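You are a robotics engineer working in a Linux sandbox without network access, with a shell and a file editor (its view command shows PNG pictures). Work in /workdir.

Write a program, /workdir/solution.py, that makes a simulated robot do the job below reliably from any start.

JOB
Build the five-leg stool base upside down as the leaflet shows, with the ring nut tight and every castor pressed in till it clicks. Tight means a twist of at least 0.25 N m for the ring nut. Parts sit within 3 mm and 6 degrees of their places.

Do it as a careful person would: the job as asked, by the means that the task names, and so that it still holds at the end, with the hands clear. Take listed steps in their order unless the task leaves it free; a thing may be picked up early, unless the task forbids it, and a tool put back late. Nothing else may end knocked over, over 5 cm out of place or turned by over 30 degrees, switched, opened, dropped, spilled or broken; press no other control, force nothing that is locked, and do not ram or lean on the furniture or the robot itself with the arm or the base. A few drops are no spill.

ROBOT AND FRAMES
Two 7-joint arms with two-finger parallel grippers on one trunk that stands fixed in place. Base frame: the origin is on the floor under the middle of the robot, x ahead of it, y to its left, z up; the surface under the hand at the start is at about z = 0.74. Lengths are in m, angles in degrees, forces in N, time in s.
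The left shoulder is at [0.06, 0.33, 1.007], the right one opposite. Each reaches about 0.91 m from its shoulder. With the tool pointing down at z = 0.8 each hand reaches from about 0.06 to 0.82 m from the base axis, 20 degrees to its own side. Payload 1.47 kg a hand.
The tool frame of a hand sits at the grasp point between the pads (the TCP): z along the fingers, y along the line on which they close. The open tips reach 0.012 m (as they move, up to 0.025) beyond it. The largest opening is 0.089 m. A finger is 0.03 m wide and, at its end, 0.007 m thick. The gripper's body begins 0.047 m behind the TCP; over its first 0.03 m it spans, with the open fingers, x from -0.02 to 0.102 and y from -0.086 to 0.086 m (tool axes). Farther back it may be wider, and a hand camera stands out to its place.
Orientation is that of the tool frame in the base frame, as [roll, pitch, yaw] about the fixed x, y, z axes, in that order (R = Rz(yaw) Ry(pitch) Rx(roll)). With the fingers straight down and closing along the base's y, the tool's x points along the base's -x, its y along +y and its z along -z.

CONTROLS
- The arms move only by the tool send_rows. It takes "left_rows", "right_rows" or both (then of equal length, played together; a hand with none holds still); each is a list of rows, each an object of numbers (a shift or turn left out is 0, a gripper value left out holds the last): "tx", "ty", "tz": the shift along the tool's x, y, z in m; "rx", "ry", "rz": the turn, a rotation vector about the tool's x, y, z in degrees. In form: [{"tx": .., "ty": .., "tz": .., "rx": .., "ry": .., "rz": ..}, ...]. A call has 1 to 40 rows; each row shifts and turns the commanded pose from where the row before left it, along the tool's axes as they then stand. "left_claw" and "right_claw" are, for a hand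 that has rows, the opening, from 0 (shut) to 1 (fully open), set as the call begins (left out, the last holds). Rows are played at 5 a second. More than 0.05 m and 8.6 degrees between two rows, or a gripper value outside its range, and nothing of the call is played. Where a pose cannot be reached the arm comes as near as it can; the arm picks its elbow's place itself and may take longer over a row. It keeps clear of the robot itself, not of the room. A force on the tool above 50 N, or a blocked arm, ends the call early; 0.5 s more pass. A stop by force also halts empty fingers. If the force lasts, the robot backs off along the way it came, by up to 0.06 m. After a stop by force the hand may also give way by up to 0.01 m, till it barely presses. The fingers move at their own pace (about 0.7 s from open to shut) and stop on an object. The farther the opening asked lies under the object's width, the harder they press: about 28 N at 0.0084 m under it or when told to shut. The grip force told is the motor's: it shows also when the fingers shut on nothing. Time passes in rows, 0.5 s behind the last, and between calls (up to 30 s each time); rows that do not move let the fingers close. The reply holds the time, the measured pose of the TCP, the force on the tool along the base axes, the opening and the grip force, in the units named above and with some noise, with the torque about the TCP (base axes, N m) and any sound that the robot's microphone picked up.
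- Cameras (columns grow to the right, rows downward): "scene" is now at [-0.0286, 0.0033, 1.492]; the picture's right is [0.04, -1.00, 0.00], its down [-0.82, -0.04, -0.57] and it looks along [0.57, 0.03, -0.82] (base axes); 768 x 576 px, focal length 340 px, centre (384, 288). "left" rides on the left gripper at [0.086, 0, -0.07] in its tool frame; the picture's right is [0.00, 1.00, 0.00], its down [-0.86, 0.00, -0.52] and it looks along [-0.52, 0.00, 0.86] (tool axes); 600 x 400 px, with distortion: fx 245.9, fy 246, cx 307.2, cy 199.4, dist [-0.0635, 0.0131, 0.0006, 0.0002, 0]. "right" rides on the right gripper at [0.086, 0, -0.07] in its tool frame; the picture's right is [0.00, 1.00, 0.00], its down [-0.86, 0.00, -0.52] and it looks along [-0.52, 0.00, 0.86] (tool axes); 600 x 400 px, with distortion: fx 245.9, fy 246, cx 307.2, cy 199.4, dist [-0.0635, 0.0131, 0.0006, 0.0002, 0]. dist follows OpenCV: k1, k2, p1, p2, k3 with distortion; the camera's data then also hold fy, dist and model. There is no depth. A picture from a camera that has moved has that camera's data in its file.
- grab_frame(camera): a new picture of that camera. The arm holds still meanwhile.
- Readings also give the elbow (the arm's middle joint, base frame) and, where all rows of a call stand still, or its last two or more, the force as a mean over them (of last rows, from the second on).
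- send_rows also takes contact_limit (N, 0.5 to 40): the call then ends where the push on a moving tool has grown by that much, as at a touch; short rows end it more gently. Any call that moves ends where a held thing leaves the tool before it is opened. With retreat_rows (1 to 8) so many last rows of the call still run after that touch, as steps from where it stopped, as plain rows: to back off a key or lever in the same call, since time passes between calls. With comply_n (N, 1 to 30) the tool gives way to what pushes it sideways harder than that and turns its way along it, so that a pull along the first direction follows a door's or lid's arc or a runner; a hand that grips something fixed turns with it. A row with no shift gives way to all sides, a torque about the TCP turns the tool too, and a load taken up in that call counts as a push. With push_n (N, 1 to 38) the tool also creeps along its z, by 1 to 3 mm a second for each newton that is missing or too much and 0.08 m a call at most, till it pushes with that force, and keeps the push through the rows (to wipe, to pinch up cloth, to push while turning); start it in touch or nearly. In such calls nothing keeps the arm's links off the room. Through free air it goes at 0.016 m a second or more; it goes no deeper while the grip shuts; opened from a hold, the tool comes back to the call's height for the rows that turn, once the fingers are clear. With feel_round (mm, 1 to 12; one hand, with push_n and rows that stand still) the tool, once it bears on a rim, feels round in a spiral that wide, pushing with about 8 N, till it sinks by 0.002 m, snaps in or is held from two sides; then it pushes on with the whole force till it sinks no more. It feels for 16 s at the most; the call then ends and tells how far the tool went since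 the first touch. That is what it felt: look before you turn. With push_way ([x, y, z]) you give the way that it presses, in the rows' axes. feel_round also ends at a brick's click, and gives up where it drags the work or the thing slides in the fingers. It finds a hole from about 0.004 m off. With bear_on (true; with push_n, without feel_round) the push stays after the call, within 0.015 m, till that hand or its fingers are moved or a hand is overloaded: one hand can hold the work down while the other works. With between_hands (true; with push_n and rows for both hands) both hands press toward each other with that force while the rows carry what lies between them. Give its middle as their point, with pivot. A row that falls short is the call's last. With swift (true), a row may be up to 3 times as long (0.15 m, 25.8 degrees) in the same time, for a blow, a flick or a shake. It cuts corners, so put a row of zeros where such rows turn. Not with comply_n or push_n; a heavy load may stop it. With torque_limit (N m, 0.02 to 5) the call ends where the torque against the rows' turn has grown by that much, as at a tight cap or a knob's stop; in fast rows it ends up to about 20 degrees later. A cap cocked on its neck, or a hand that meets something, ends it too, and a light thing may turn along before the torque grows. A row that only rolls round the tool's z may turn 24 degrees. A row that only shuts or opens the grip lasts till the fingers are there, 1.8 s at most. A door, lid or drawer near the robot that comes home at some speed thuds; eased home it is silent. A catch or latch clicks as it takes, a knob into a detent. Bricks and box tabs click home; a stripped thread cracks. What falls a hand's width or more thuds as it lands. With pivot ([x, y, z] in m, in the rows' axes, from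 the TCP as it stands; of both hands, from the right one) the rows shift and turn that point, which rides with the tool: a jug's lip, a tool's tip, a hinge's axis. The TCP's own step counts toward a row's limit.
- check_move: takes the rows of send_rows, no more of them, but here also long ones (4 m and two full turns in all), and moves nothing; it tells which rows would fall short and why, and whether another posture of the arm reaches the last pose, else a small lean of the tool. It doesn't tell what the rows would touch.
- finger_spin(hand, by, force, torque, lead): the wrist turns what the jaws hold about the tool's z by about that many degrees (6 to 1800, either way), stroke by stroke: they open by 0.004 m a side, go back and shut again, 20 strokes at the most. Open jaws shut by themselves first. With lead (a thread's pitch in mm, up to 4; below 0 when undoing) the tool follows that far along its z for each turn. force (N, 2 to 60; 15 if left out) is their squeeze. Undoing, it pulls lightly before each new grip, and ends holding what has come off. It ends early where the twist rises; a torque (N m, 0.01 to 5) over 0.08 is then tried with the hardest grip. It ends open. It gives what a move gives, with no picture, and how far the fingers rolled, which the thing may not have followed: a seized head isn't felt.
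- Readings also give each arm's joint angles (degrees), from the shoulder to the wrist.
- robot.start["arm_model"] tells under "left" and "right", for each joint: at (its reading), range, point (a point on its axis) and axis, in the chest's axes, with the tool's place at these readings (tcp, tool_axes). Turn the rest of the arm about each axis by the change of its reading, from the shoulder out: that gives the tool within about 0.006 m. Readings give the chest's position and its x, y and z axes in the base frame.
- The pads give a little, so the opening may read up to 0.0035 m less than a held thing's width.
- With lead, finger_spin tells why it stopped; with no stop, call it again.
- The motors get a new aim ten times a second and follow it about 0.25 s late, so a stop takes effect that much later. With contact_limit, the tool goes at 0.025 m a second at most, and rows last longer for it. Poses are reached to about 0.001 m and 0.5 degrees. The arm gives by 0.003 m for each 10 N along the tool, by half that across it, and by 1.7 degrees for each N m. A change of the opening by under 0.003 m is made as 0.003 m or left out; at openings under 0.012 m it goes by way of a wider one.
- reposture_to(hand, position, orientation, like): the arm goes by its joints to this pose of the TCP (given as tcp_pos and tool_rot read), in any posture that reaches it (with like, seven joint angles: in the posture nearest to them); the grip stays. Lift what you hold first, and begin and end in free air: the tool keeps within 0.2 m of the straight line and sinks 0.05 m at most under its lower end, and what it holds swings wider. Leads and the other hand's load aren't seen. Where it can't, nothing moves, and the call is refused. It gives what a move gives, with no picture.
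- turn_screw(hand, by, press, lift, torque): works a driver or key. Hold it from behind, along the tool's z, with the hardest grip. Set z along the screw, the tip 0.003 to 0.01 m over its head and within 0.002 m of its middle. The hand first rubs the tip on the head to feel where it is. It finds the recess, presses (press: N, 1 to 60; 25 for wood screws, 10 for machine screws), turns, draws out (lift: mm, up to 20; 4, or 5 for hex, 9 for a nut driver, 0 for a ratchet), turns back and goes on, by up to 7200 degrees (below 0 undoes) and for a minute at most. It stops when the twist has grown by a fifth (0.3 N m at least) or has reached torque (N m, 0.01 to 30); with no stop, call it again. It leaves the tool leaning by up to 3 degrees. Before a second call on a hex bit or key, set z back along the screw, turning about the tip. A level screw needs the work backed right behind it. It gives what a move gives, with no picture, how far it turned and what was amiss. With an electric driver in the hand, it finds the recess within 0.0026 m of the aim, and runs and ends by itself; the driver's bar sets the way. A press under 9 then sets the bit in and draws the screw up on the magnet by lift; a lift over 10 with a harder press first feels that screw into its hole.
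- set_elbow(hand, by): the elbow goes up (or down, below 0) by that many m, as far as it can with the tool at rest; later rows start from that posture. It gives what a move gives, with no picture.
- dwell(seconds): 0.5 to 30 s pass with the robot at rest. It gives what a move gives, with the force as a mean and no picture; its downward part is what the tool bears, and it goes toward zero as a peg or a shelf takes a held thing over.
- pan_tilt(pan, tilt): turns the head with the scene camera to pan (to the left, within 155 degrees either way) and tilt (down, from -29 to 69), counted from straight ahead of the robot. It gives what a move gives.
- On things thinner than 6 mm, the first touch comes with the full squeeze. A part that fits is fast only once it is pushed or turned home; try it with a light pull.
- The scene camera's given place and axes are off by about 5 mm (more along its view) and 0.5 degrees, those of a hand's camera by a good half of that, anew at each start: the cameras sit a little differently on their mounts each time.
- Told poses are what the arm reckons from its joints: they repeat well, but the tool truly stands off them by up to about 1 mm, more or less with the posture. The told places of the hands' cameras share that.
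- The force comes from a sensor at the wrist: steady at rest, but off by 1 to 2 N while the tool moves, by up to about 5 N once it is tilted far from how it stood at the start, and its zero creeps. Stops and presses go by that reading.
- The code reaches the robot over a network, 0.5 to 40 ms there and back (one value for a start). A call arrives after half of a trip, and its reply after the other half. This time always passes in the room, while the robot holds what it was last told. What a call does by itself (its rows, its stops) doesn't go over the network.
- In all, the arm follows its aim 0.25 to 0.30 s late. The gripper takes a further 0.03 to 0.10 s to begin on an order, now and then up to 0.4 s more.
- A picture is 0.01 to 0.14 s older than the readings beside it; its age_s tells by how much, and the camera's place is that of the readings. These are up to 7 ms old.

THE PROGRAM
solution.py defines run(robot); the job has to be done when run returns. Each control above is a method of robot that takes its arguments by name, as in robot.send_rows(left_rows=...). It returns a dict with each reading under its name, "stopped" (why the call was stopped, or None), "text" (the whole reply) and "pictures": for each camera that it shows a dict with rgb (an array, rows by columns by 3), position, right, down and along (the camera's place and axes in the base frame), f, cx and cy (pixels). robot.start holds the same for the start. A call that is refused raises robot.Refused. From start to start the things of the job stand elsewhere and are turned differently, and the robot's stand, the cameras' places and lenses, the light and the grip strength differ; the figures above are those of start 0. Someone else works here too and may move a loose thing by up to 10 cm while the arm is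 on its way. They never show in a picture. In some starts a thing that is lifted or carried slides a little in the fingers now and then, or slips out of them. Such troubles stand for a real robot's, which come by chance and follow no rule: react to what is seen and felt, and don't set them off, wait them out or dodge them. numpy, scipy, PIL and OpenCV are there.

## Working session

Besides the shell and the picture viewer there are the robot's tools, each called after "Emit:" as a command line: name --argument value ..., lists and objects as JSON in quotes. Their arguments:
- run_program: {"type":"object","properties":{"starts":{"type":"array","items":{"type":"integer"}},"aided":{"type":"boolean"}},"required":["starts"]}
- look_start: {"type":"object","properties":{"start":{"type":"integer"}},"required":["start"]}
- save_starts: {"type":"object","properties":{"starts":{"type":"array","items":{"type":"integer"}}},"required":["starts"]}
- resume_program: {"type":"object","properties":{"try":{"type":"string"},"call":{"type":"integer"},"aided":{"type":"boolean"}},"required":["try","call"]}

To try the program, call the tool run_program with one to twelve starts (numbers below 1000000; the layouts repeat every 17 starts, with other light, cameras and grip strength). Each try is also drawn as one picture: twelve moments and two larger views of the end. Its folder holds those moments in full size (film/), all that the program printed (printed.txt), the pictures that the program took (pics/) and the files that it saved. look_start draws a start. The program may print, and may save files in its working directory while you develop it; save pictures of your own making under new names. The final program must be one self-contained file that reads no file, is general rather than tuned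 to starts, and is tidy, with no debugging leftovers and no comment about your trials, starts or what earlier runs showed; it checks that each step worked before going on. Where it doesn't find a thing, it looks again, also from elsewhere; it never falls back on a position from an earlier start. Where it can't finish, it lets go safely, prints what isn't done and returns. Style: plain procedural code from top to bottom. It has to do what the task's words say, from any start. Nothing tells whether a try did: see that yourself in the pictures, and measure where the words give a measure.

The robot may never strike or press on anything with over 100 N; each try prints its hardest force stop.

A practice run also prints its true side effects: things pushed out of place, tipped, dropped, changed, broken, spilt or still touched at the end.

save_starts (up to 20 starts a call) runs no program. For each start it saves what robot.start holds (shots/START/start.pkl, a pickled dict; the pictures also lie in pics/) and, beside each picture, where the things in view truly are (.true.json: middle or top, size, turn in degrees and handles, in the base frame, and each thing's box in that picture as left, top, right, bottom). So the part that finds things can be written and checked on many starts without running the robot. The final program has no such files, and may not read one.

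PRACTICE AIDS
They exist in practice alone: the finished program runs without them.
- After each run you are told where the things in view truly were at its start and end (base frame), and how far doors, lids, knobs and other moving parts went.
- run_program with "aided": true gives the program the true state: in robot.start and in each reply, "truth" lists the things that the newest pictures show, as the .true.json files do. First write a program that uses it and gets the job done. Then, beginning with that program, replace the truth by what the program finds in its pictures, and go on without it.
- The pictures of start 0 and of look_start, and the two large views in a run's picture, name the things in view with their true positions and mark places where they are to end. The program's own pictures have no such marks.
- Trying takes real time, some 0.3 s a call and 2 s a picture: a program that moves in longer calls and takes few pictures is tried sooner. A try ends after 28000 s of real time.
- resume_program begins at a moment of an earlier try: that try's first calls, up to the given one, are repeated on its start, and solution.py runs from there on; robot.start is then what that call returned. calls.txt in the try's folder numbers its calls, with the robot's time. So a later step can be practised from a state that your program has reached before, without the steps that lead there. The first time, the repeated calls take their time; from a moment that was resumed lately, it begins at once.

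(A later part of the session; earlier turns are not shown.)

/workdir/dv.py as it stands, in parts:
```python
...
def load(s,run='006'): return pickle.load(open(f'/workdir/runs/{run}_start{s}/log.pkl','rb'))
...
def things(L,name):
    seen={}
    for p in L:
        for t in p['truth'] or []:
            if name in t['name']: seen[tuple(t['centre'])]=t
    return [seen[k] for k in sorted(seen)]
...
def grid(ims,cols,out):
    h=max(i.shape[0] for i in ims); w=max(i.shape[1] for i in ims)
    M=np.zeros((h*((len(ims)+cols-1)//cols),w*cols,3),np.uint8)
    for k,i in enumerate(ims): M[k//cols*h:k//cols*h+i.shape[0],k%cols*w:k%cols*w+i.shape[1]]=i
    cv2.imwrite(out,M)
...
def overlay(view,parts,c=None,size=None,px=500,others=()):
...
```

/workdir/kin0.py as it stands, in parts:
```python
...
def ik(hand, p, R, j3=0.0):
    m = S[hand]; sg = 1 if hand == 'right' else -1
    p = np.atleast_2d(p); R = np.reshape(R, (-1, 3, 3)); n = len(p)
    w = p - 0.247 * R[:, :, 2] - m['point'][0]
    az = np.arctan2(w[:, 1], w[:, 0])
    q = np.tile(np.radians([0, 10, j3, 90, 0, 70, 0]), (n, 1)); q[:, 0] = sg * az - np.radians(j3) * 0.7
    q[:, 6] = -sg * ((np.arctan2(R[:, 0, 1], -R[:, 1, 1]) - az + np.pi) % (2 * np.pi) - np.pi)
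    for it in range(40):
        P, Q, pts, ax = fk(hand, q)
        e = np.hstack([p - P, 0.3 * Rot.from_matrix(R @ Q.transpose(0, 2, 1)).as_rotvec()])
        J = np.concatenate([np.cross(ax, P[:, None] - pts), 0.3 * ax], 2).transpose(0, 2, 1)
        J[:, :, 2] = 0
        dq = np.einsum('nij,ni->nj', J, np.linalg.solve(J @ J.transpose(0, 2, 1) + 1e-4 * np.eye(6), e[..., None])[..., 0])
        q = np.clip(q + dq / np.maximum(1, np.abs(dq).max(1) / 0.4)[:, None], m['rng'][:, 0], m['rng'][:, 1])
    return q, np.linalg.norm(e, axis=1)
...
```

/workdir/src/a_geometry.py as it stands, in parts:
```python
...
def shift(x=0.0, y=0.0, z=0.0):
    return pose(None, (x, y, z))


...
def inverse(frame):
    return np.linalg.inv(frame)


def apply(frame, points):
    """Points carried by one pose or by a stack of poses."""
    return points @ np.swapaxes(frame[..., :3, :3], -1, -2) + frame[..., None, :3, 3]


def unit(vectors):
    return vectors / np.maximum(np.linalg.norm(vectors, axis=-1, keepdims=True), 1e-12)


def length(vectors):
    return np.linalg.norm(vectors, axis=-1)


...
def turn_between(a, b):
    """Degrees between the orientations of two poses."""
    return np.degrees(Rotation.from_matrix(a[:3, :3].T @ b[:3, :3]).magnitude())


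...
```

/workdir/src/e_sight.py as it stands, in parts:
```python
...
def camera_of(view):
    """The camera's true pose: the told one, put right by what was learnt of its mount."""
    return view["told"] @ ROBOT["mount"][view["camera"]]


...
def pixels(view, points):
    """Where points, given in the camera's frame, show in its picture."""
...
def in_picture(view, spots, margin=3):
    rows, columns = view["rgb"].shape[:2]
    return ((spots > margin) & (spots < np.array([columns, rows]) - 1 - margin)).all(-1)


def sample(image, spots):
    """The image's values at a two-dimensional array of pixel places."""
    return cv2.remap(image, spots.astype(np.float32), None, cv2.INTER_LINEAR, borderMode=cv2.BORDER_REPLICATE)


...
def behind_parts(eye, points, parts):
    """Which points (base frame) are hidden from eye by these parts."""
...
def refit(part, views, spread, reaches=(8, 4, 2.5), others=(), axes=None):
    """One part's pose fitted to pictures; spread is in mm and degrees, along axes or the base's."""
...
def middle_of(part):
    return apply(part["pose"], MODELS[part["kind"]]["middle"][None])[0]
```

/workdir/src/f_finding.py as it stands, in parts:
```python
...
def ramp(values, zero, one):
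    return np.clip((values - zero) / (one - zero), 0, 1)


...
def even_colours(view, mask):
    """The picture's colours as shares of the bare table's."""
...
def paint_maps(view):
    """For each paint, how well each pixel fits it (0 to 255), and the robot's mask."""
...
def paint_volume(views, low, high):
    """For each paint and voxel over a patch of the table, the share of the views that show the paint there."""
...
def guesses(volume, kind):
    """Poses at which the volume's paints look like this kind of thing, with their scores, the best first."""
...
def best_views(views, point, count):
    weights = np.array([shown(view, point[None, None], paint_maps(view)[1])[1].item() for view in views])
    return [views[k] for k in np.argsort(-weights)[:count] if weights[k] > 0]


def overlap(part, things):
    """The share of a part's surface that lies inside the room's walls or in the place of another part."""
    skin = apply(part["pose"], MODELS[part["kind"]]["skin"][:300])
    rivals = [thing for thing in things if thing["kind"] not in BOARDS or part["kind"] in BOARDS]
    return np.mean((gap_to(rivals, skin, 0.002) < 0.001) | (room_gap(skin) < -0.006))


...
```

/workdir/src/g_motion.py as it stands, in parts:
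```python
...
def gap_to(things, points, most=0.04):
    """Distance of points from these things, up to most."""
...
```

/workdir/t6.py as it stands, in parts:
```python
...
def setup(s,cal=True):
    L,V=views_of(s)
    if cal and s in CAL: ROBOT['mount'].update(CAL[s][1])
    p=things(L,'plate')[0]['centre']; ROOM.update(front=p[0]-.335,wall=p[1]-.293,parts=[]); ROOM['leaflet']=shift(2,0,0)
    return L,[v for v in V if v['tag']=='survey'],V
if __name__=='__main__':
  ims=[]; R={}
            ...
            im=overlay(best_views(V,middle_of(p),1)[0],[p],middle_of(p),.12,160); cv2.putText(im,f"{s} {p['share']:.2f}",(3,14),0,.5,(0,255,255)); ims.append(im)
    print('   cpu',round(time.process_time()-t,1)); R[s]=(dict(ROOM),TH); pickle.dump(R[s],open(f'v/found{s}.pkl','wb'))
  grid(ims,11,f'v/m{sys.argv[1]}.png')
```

View /workdir/v/m0.png

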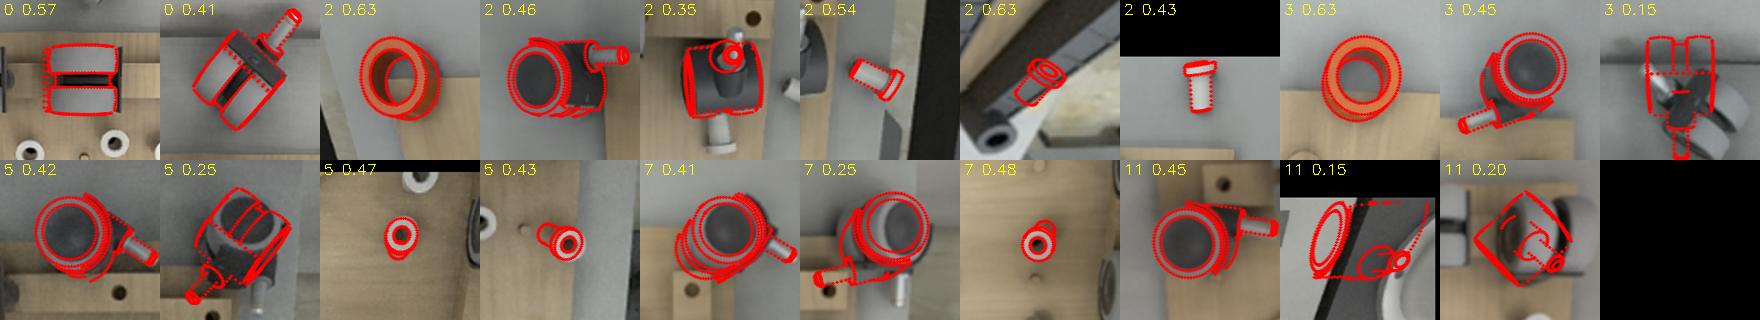

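```bash
cd /workdir; cat > t9.py <<'E'
exec(open('t6.py').read().split("if __name__")[0])
WAYS = unit(np.random.default_rng(0).normal(size=(400, 3)))
SHADES = {"black": (0.26, 0.09), "tyre": (0.55, 0.3), "steel": (0.56, 0.33)}
def facing(kind):
    model = MODELS[kind]
    if "facing" not in model:
        points, normals = model["skin"][:400], model["normals"][:400]
        body = [{"kind": kind, "pose": np.eye(4)}]
        model["facing"] = np.array([np.maximum(0, normals @ way - 0.15) * ~behind_parts(way, points + 0.001 * normals, body) for way in WAYS], np.float32)
    return model["facing"]
def shade_map(view):
    if 'shade' not in view:
        mask=paint_maps(view)[1]; ev=even_colours(view,mask)
        view['shade']=np.stack([np.log(ev[...,1]),ramp(ev[...,2]/ev[...,0],.72,.86),1-mask],-1).astype(np.float32)
    return view['shade']
def likeness(kind, frames, views, P=400):
    model=MODELS[kind]; points=model['skin'][:P].astype(np.float32); base,gain=np.array([SHADES[p] for p in model['paints'][:P]],np.float32).T
    want=np.log(base+gain*np.maximum(0,frames[:,2,:3]@model['normals'][:P].T)).astype(np.float32); total=0; n=0
    for view in views:
        seen=(inverse(camera_of(view))@frames).astype(np.float32)
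        way=-np.einsum('nij,ni->nj',seen[:,:3,:3],unit(apply(seen,model['middle'][None])[:,0]))
        w=facing(kind)[(way@WAYS.T).argmax(1),:P]; spots=pixels(view,apply(seen,points))
        shade,grey,free=np.moveaxis(sample(shade_map(view),spots),-1,0); w=w*free*in_picture(view,spots)
        W=w.sum(1,keepdims=True)+1e-3
        a=shade-(w*shade).sum(1,keepdims=True)/W; b=want-(w*want).sum(1,keepdims=True)/W
        ncc=(w*a*b).sum(1)/np.sqrt(((w*a*a).sum(1)+.01*W[:,0])*((w*b*b).sum(1)+.01*W[:,0]))
        match=(w*grey*np.exp(-.5*((shade-want)/.3)**2)).sum(1)/W[:,0]
        total=total+(ncc+match)/2*W[:,0]; n=n+W[:,0]
    return total/(n+1)
def jiggle(frames,middle,mm,deg,rng):
    moves=np.tile(np.eye(4),(len(frames),1,1)); moves[:,:3,:3]=Rotation.from_rotvec(rng.normal(size=(len(frames),3))*deg,degrees=True).as_matrix()
    moves[:,:3,3]=rng.normal(size=(len(frames),3))*mm/1000
    return frames@shift(*middle)@moves@shift(*-middle)
def search(guess,views):
    rng=np.random.default_rng(0); kind=guess['kind']; mid=MODELS[kind]['middle']
    frames=jiggle(np.tile(guess['pose'],(1500,1,1)),mid,5,150,rng); frames[:50]=guess['pose']; sc=likeness(kind,frames,views,120)
    for keep,kids,mm,deg in((150,5,5,14),(100,6,4,10),(60,8,3,8),(30,12,2,6),(15,16,1.5,4),(8,20,1,3)):
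        top=np.argsort(-sc)[:keep]; fam=jiggle(np.repeat(frames[top],kids,0),mid,mm,deg,rng); fam[::kids]=frames[top]
        s=likeness(kind,fam,views,120 if keep>50 else 300).reshape(keep,kids); b=s.argmax(1)
        frames=fam.reshape(keep,kids,4,4)[np.arange(keep),b]; sc=s.max(1)
    o=np.argsort(-sc); return frames[o],sc[o]
if __name__=='__main__':
  ims=[]
  for s in map(int,sys.argv[1:]):
    L,V,_=setup(s); room,TH=pickle.load(open(f'v/found{s}.pkl','rb')); ROOM.update(room); TH=[p for p in TH if p['kind'] not in('castor','insert')]
    t=time.process_time(); vol=paint_volume(V,(ROOM['front']-.1,ROOM['wall']-.04),(ROOM['front']+.7,.8)); t1=time.process_time()
    G=guesses(vol,'castor'); t2=time.process_time(); tried=np.zeros((0,3)); out=[]; T=[x['centre'] for x in things(L,'castor')]
    for sc,fr in G:
        g={'kind':'castor','pose':fr}; m=middle_of(g)
        if m[0]<ROOM['front']-.015 or (length(tried-m)<.035).any() or overlap(g,TH)>.3: continue
        tried=np.vstack([tried,m]); views=best_views(V,m,5); F,S=search(g,views); g['pose']=F[0]
        f=refit(g,views,(3,3,3,5,5,5),(6,4,3,2.5),TH); f['like']=likeness('castor',f['pose'][None],views)[0]
        ok=min(length(apply(f['pose'],np.array([[.0172,0,.0413]]))[0]-c) for c in T)<.004
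        out.append('%.2f/%.2f/%.2f/%.2f%s'%(sc,S[0],f['like'],f['share'],'*' if ok else ''))
        if S[0]>.5:
            im=overlay(views[0],[f],middle_of(f),.12,160); cv2.putText(im,f"{s} {f['share']:.2f} {f['like']:.2f}",(3,14),0,.5,(0,255,255)); ims.append(im)
        if len(tried)==10: break
    print(s,len(T),' '.join(out),'cpu %.1f %.1f %.1f'%(t1-t,t2-t1,time.process_time()-t2))
  grid(ims,11,f'v/m{sys.argv[1]}.png')
E
export OMP_NUM_THREADS=1 OPENBLAS_NUM_THREADS=1; (python3 t9.py 0 2 3 5 7 11 > v/a.txt 2>&1 &) ; python3 t9.py 8 12 13 14 16 > v/b.txt 2>&1; sleep 25; cat v/a.txt v/b.txt
```

```text
0 3 0.79/0.72/0.68/0.53 0.78/0.49/0.44/0.17 0.77/0.73/0.71/0.55* 0.76/0.51/0.44/0.10 0.76/0.74/0.72/0.57* 0.75/0.48/0.34/0.15 0.75/0.73/0.68/0.60 0.75/0.74/0.70/0.40* 0.73/0.40/0.29/0.16 0.73/0.48/0.43/0.08 cpu 2.6 1.2 3.9
2 4 0.93/0.53/0.46/0.36 0.85/0.75/0.76/0.46 0.81/0.70/0.69/0.46* 0.77/0.71/0.64/0.11 0.75/0.72/0.71/0.52* 0.75/0.58/0.50/0.13 0.74/0.47/0.38/0.08 0.72/0.47/0.59/0.38 0.72/0.49/0.41/0.11 0.72/0.43/0.40/0.19 cpu 2.5 1.2 3.5
3 4 0.95/0.79/0.75/0.45 0.78/0.76/0.72/0.56* 0.78/0.50/0.44/0.13 0.77/0.68/0.63/0.07 0.76/0.48/0.34/0.13 0.76/0.64/0.75/0.40* 0.74/0.45/0.39/0.09 0.73/0.56/0.47/0.12 0.73/0.71/0.57/0.10 0.72/0.54/0.39/0.11 cpu 2.7 1.3 3.7
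5 4 0.85/0.63/0.56/0.37 0.84/0.64/0.59/0.15 0.77/0.53/0.39/0.12 0.77/0.71/0.70/0.43 0.77/0.64/0.57/0.13 0.74/0.63/0.53/0.15 0.73/0.55/0.47/0.12 0.70/0.71/0.62/0.44 0.68/0.39/0.32/0.15 0.68/0.51/0.40/0.13 cpu 2.9 1.4 4.0
7 3 0.86/0.67/0.68/0.41 0.81/0.61/0.48/0.19 0.78/0.70/0.65/0.08 0.76/0.43/0.36/0.11 0.75/0.73/0.72/0.46 0.75/0.62/0.53/0.12 0.75/0.71/0.66/0.47 0.74/0.52/0.43/0.13 0.73/0.48/0.37/0.15 0.73/0.70/0.67/0.42 cpu 2.8 1.3 3.6
11 3 0.94/0.80/0.75/0.45 0.75/0.47/0.29/0.11 0.75/0.49/0.43/0.12 0.74/0.42/0.35/0.13 0.71/0.60/0.54/0.12 0.71/0.42/0.34/0.24 0.71/0.60/0.53/0.07 0.70/0.63/0.53/0.13 0.68/0.45/0.34/0.19 0.67/0.62/0.55/0.15 cpu 3.0 1.4 3.9
8 5 0.95/0.77/0.74/0.53* 0.82/0.62/0.63/0.50* 0.74/0.76/0.74/0.60 0.70/0.49/0.47/0.13 0.70/0.66/0.64/0.46* 0.70/0.48/0.41/0.10 0.69/0.50/0.43/0.12 0.69/0.58/0.50/0.12 0.68/0.53/0.45/0.10 0.67/0.40/0.35/0.12 cpu 2.8 1.3 4.0
12 3 0.95/0.72/0.62/0.37 0.85/0.70/0.67/0.43 0.77/0.72/0.69/0.45 0.76/0.48/0.42/0.16 0.73/0.75/0.73/0.50 0.72/0.50/0.38/0.12 0.72/0.64/0.55/0.29 0.72/0.59/0.48/0.19 0.72/0.47/0.38/0.19 0.72/0.59/0.54/0.13 cpu 2.7 1.3 3.4
13 3 0.97/0.72/0.73/0.50 0.94/0.67/0.65/0.52* 0.75/0.50/0.26/0.24 0.73/0.74/0.72/0.59* 0.72/0.79/0.72/0.56 0.71/0.43/0.39/0.12 0.70/0.60/0.43/0.10 0.70/0.48/0.38/0.18 0.68/0.60/0.51/0.12 0.67/0.49/0.42/0.11 cpu 2.6 1.2 3.5
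14 4 0.86/0.75/0.74/0.36 0.84/0.65/0.58/0.17 0.80/0.65/0.60/0.10 0.79/0.55/0.44/0.16 0.79/0.55/0.43/0.12 0.78/0.70/0.68/0.44 0.77/0.46/0.37/0.14 0.76/0.71/0.69/0.50* 0.72/0.52/0.37/0.13 0.71/0.46/0.37/0.12 cpu 2.7 1.3 3.8
16 3 0.80/0.67/0.56/0.43 0.78/0.76/0.75/0.52* 0.76/0.75/0.71/0.43* 0.75/0.46/0.39/0.10 0.73/0.75/0.73/0.49 0.73/0.75/0.71/0.51 0.71/0.54/0.42/0.13 0.70/0.50/0.45/0.15 0.69/0.47/0.40/0.11 0.68/0.46/0.42/0.11 cpu 2.8 1.4 3.9
```

View /workdir/v/m0.png

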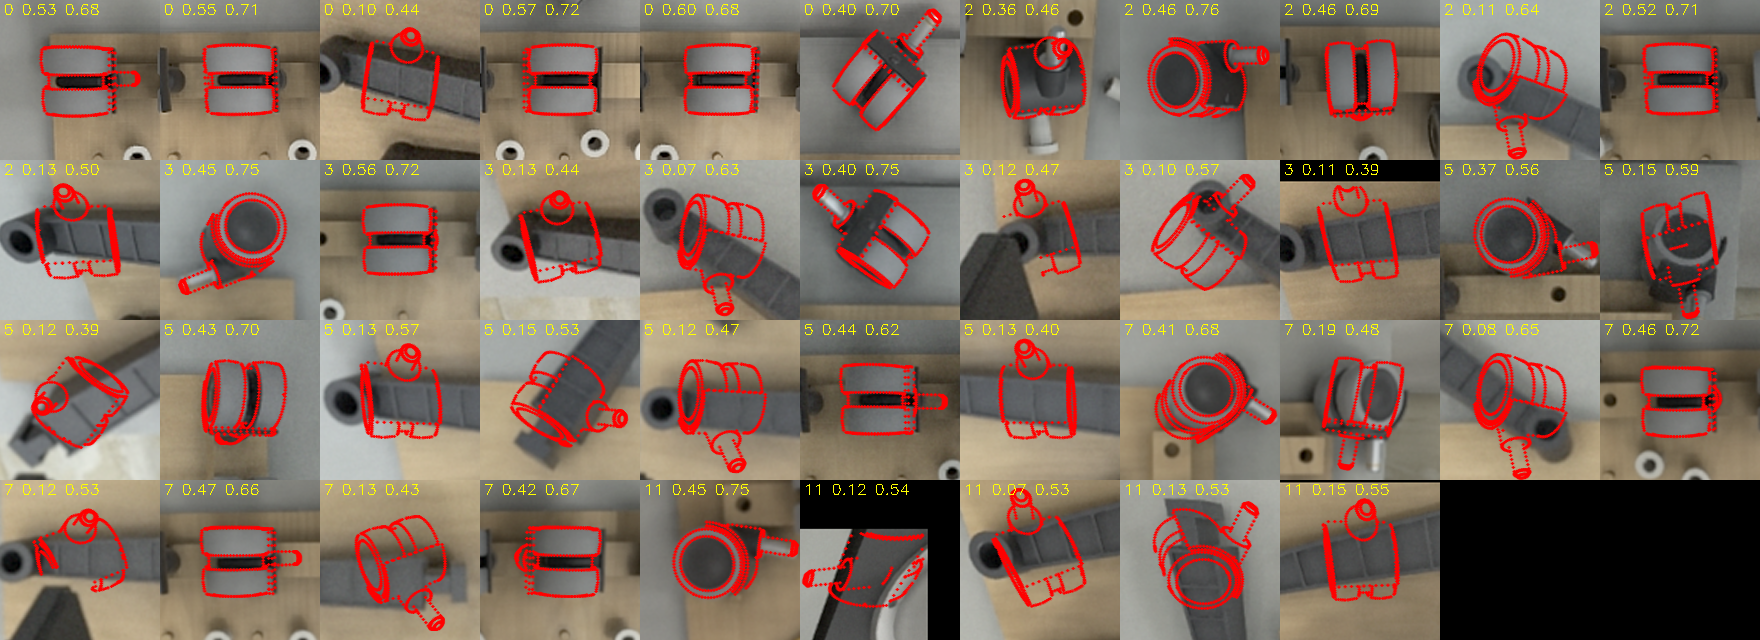

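```bash
cd /workdir; python3 - <<'E'
s=open('t9.py').read()
a=s.index('def jiggle'); b=s.index("if __name__=='__main__':\n  ims")
s=s[:a]+'''def jiggle(frames,middle,mm,deg,rng):
    spins=rng.normal(size=(len(frames),3))*deg
    spins[1::4]+=np.eye(3)[rng.integers(0,3,len(spins[1::4]))]*rng.uniform(-180,180,(len(spins[1::4]),1))
    moves=np.tile(np.eye(4),(len(frames),1,1)); moves[:,:3,:3]=Rotation.from_rotvec(spins,degrees=True).as_matrix()
    moves[:,:3,3]=rng.normal(size=(len(frames),3))*mm/1000
    return frames@shift(*middle)@moves@shift(*-middle)
def search(guess,views):
    rng=np.random.default_rng(0); kind=guess['kind']; mid=MODELS[kind]['middle']
    frames=jiggle(np.tile(guess['pose'],(3000,1,1)),mid,6,150,rng); frames[:50]=guess['pose']; sc=likeness(kind,frames,views,100)
    for keep,kids,mm,deg in((300,8,5,14),(200,8,4,10),(100,12,3,8),(50,16,2.5,6),(25,16,2,5),(12,24,1.5,4)):
        top=np.argsort(-sc)[:keep]; fam=jiggle(np.repeat(frames[top],kids,0),mid,mm,deg,rng); fam[::kids]=frames[top]
        s=likeness(kind,fam,views,100 if keep>50 else 300).reshape(keep,kids); b=s.argmax(1)
        frames=fam.reshape(keep,kids,4,4)[np.arange(keep),b]; sc=s.max(1)
    o=np.argsort(-sc); return frames[o],sc[o]
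'''+s[b:]
s=s.replace("or overlap(g,TH)>.3: continue","or overlap(g,TH)>.3 or gap_to([p for p in TH if p['kind'] not in BOARDS],m-np.arange(0,.08,.01)[:,None]*Z).min()<.008: continue")
s=s.replace("f=refit(g,views,(3,3,3,5,5,5),(6,4,3,2.5),TH); f['like']=likeness('castor',f['pose'][None],views)[0]",
"""FF=[]; used=[]
        for fr_ in F:
            if len(used)<3 and all(turn_between(fr_,u)>12 for u in used):
                used.append(fr_); f=refit(dict(g,pose=fr_),views,(3,3,3,5,5,5),(6,4,3,2.5),TH); f['like']=likeness('castor',f['pose'][None],views)[0]; FF.append(f)
        f=max(FF,key=lambda f:f['share']+f['like'])
        if f['share']>.3: TH.append(f)""").replace("len(tried)==10","len(tried)==8")
open('t9.py','w').write(s)
E
export OMP_NUM_THREADS=1 OPENBLAS_NUM_THREADS=1; (python3 t9.py 0 2 3 5 7 11 > v/a.txt 2>&1 &) ; python3 t9.py 8 12 13 14 16 > v/b.txt 2>&1; sleep 25; cat v/a.txt v/b.txt
```

```text
0 3 0.79/0.74/0.73/0.57 0.77/0.74/0.69/0.58 0.76/0.73/0.72/0.61 0.75/0.72/0.68/0.60 0.75/0.74/0.70/0.43* 0.68/0.48/0.42/0.12 0.66/0.47/0.68/0.60 0.64/0.45/0.34/0.28 cpu 2.9 1.3 9.0
2 4 0.93/0.54/0.52/0.45 0.85/0.76/0.76/0.46 0.81/0.72/0.69/0.46* 0.75/0.73/0.71/0.53 0.72/0.49/0.68/0.45* 0.70/0.76/0.73/0.55* 0.67/0.40/0.36/0.17 0.66/0.59/0.58/0.26 cpu 2.8 1.3 7.0
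3 4 0.95/0.79/0.75/0.45 0.78/0.74/0.72/0.56* 0.76/0.65/0.60/0.44 0.71/0.75/0.73/0.53* 0.71/0.73/0.69/0.55 0.65/0.63/0.72/0.55 0.64/0.68/0.76/0.45* 0.63/0.57/0.70/0.53 cpu 2.6 1.2 7.3
5 4 0.85/0.66/0.55/0.37 0.84/0.64/0.60/0.39* 0.77/0.71/0.70/0.44 0.70/0.71/0.69/0.49* 0.67/0.58/0.59/0.47 0.67/0.52/0.65/0.41 0.65/0.71/0.70/0.51* 0.63/0.67/0.62/0.06 cpu 2.5 1.2 7.2
7 3 0.86/0.68/0.64/0.35 0.81/0.62/0.65/0.46* 0.75/0.72/0.72/0.46 0.75/0.70/0.68/0.47 0.73/0.70/0.69/0.49* 0.66/0.48/0.45/0.14 0.66/0.44/0.45/0.21 0.65/0.57/0.48/0.14 cpu 2.4 1.1 6.9
11 3 0.94/0.80/0.75/0.45 0.74/0.50/0.56/0.36 0.71/0.60/0.57/0.10 0.65/0.66/0.62/0.48 0.65/0.75/0.76/0.50 0.65/0.75/0.74/0.53 0.63/0.47/0.37/0.21 0.59/0.61/0.60/0.07 cpu 2.7 1.3 7.5
8 5 0.95/0.78/0.74/0.53* 0.82/0.61/0.63/0.50* 0.74/0.76/0.74/0.61* 0.70/0.66/0.64/0.46* 0.66/0.73/0.72/0.56* 0.63/0.45/0.41/0.15 0.59/0.51/0.46/0.34 0.58/0.45/0.66/0.42 cpu 3.0 1.4 7.4
12 3 0.95/0.71/0.67/0.46 0.85/0.70/0.73/0.46 0.77/0.72/0.69/0.45 0.73/0.75/0.73/0.50 0.71/0.53/0.47/0.12 0.70/0.74/0.71/0.35 0.63/0.59/0.67/0.50 0.61/0.47/0.44/0.19 cpu 2.9 1.4 7.8
13 3 0.97/0.72/0.73/0.50 0.94/0.67/0.65/0.52* 0.73/0.74/0.72/0.59* 0.72/0.78/0.75/0.54 0.66/0.73/0.73/0.60 0.65/0.51/0.70/0.57 0.63/0.46/0.36/0.24 0.58/0.49/0.45/0.20 cpu 2.5 1.2 6.7
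14 4 0.86/0.78/0.74/0.36 0.84/0.70/0.70/0.39 0.78/0.69/0.69/0.45 0.76/0.72/0.70/0.51 0.71/0.69/0.66/0.48 0.63/0.46/0.32/0.11 0.59/0.51/0.45/0.18 0.57/0.47/0.39/0.18 cpu 2.5 1.2 7.7
16 3 0.80/0.65/0.63/0.47 0.78/0.75/0.76/0.54 0.76/0.74/0.69/0.43* 0.73/0.75/0.73/0.48 0.73/0.75/0.73/0.51 0.65/0.50/0.39/0.13 0.61/0.49/0.56/0.32 0.59/0.64/0.72/0.52 cpu 2.4 1.2 7.3
```

View /workdir/v/m0.png

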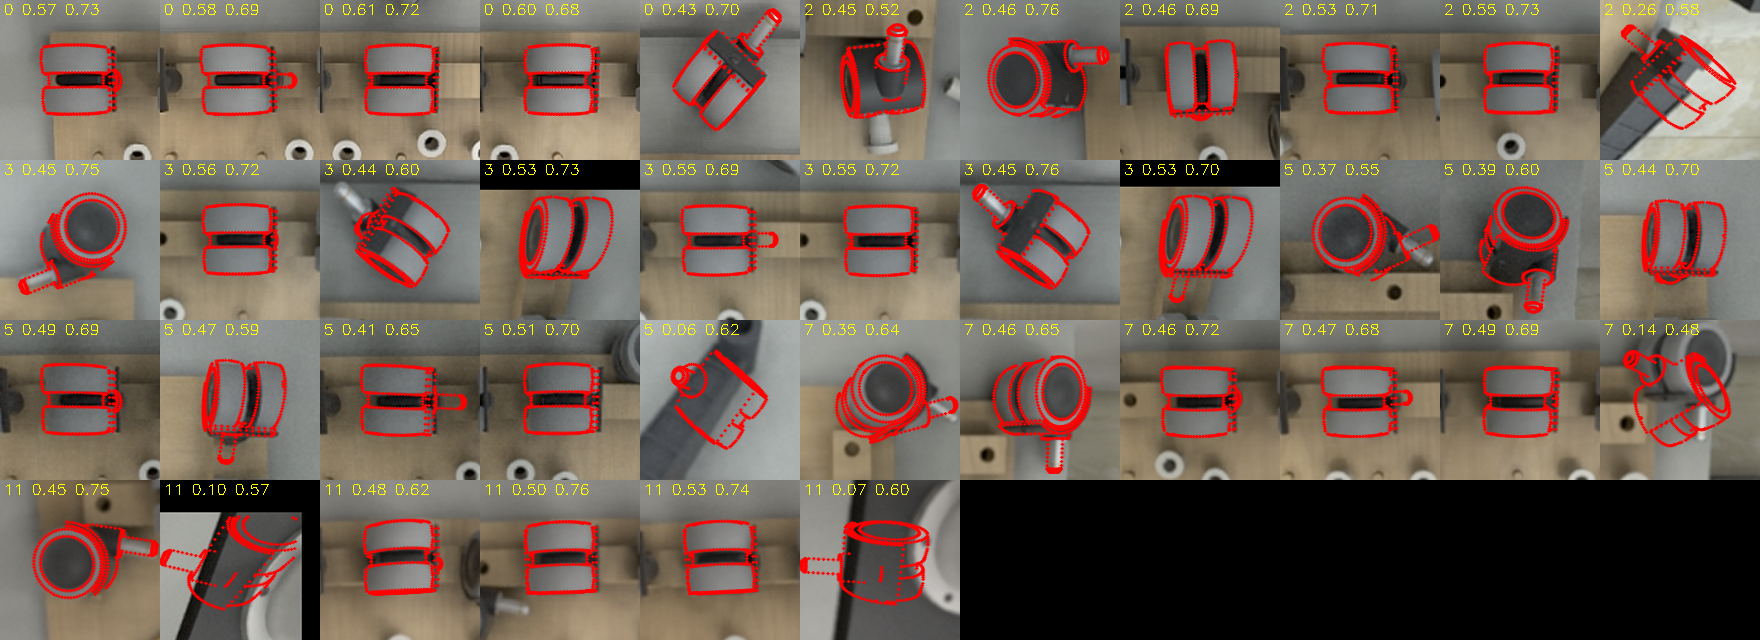

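```bash
cd /workdir; grep -l finger_spin runs/*/dev.txt runs/*/calls.txt 2>/dev/null | head; grep -h -i "finger_spin" runs/*/dev.txt | cut -c1-420 | head -8; echo; grep -h "slow\|torque" runs/010_start1/dev.txt | cut -c1-200 | tail -14; ls runs
```

```text
runs/009_start1/dev.txt
runs/009_start1/calls.txt
[218 t323]     finger_spin right {'by': 720, 'force': 20, 'torque': 0.5, 'lead': 2.0} F [-0.3, -0.4, -0.2] w 70.4 z 841.5 fingers rolled: 605.0 | strokes: 9
[221 t394]     finger_spin right {'by': 720, 'force': 20, 'torque': 0.5, 'lead': 2.0} F [0.1, 0.0, -0.3] w 69.6 z 840.5 fingers rolled: 700.0 | strokes: 7 | stopped: the twist at the wrist rose to the torque asked for
[224 t396]     finger_spin right {'by': 720, 'force': 20, 'torque': 0.5, 'lead': 2.0} F [-0.1, 0.5, -0.4] w 0.0 z 842.5 fingers rolled: 0.0 | strokes: 0 | stopped: the grip shut on nothing
[227 t398]     finger_spin right {'by': 720, 'force': 20, 'torque': 0.5, 'lead': 2.0} F [0.0, 0.2, -0.4] w 0.0 z 843.8 fingers rolled: 0.0 | strokes: 0 | stopped: the jaws are shut, and hold nothing

[223 t274]     send_rows right {'push_n': 2, 'torque_limit': 0.15} F [-2.5, -3.9, -0.1] w 55.5 z 837.2 Tz 0.02 
[227 t288]     send_rows right {'push_n': 2, 'torque_limit': 0.15} F [-2.8, -3.4, -0.2] w 55.5 z 835.9 Tz 0.04 
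[231 t300]     send_rows right {'push_n': 2, 'torque_limit': 0.15} F [-3.7, -5.0, 2.2] w 55.2 z 834.4 Tz 0.01 
[235 t314]     send_rows right {'push_n': 2, 'torque_limit': 0.15} F [-4.5, -4.6, 2.0] w 55.2 z 833.1 Tz 0.03 
[239 t326]     send_rows right {'push_n': 2, 'torque_limit': 0.15} F [-1.9, -0.1, 0.2] w 55.2 z 832.7 Tz -0.32 stopped in row 13 (right hand): the torque grew by the amount asked; the commanded pose i
[240 t327] slow [-0.47 -0.37 -0.14] [-1.4 -0.5  1.1] 36.7 832.6
[241 t329] slow [-0.17  0.05  0.53] [-1.2 -3.5  1.7] 33.6 832.5
[242 t331] slow [-0.24  0.04  0.4 ] [ 0.4  2.2 -0.4] 28.8 832.5
[243 t333] slow [-0.67 -0.02  0.32] [-2.5  0.8  0.2] 24.9 832.4
[244 t334] slow [ 0.42 -0.04  0.01] [-1.9 -5.   1. ] 21.3 832.4
[245 t336] slow [-0.64  0.02  0.38] [-1.8  0.5 -0.6] 17.0 832.4
[246 t338] slow [-0.58  0.16  0.38] [-0.2  0.6 -0.2] 12.9 832.3
[247 t340] slow [ 0.53 -0.11  0.14] [-3.2 -3.8  0.8] 9.2 832.3
002_start0
003_start0
004_start0
004_start10
005_start0
006_start0
006_start11
006_start12
006_start13
006_start14
006_start16
006_start2
006_start3
006_start5
006_start7
006_start8
006_start9
007_start1
008_start1
009_start1
010_start1
011_start1
012_start1
013_start1
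014_start1
015_start1
016_start1
```

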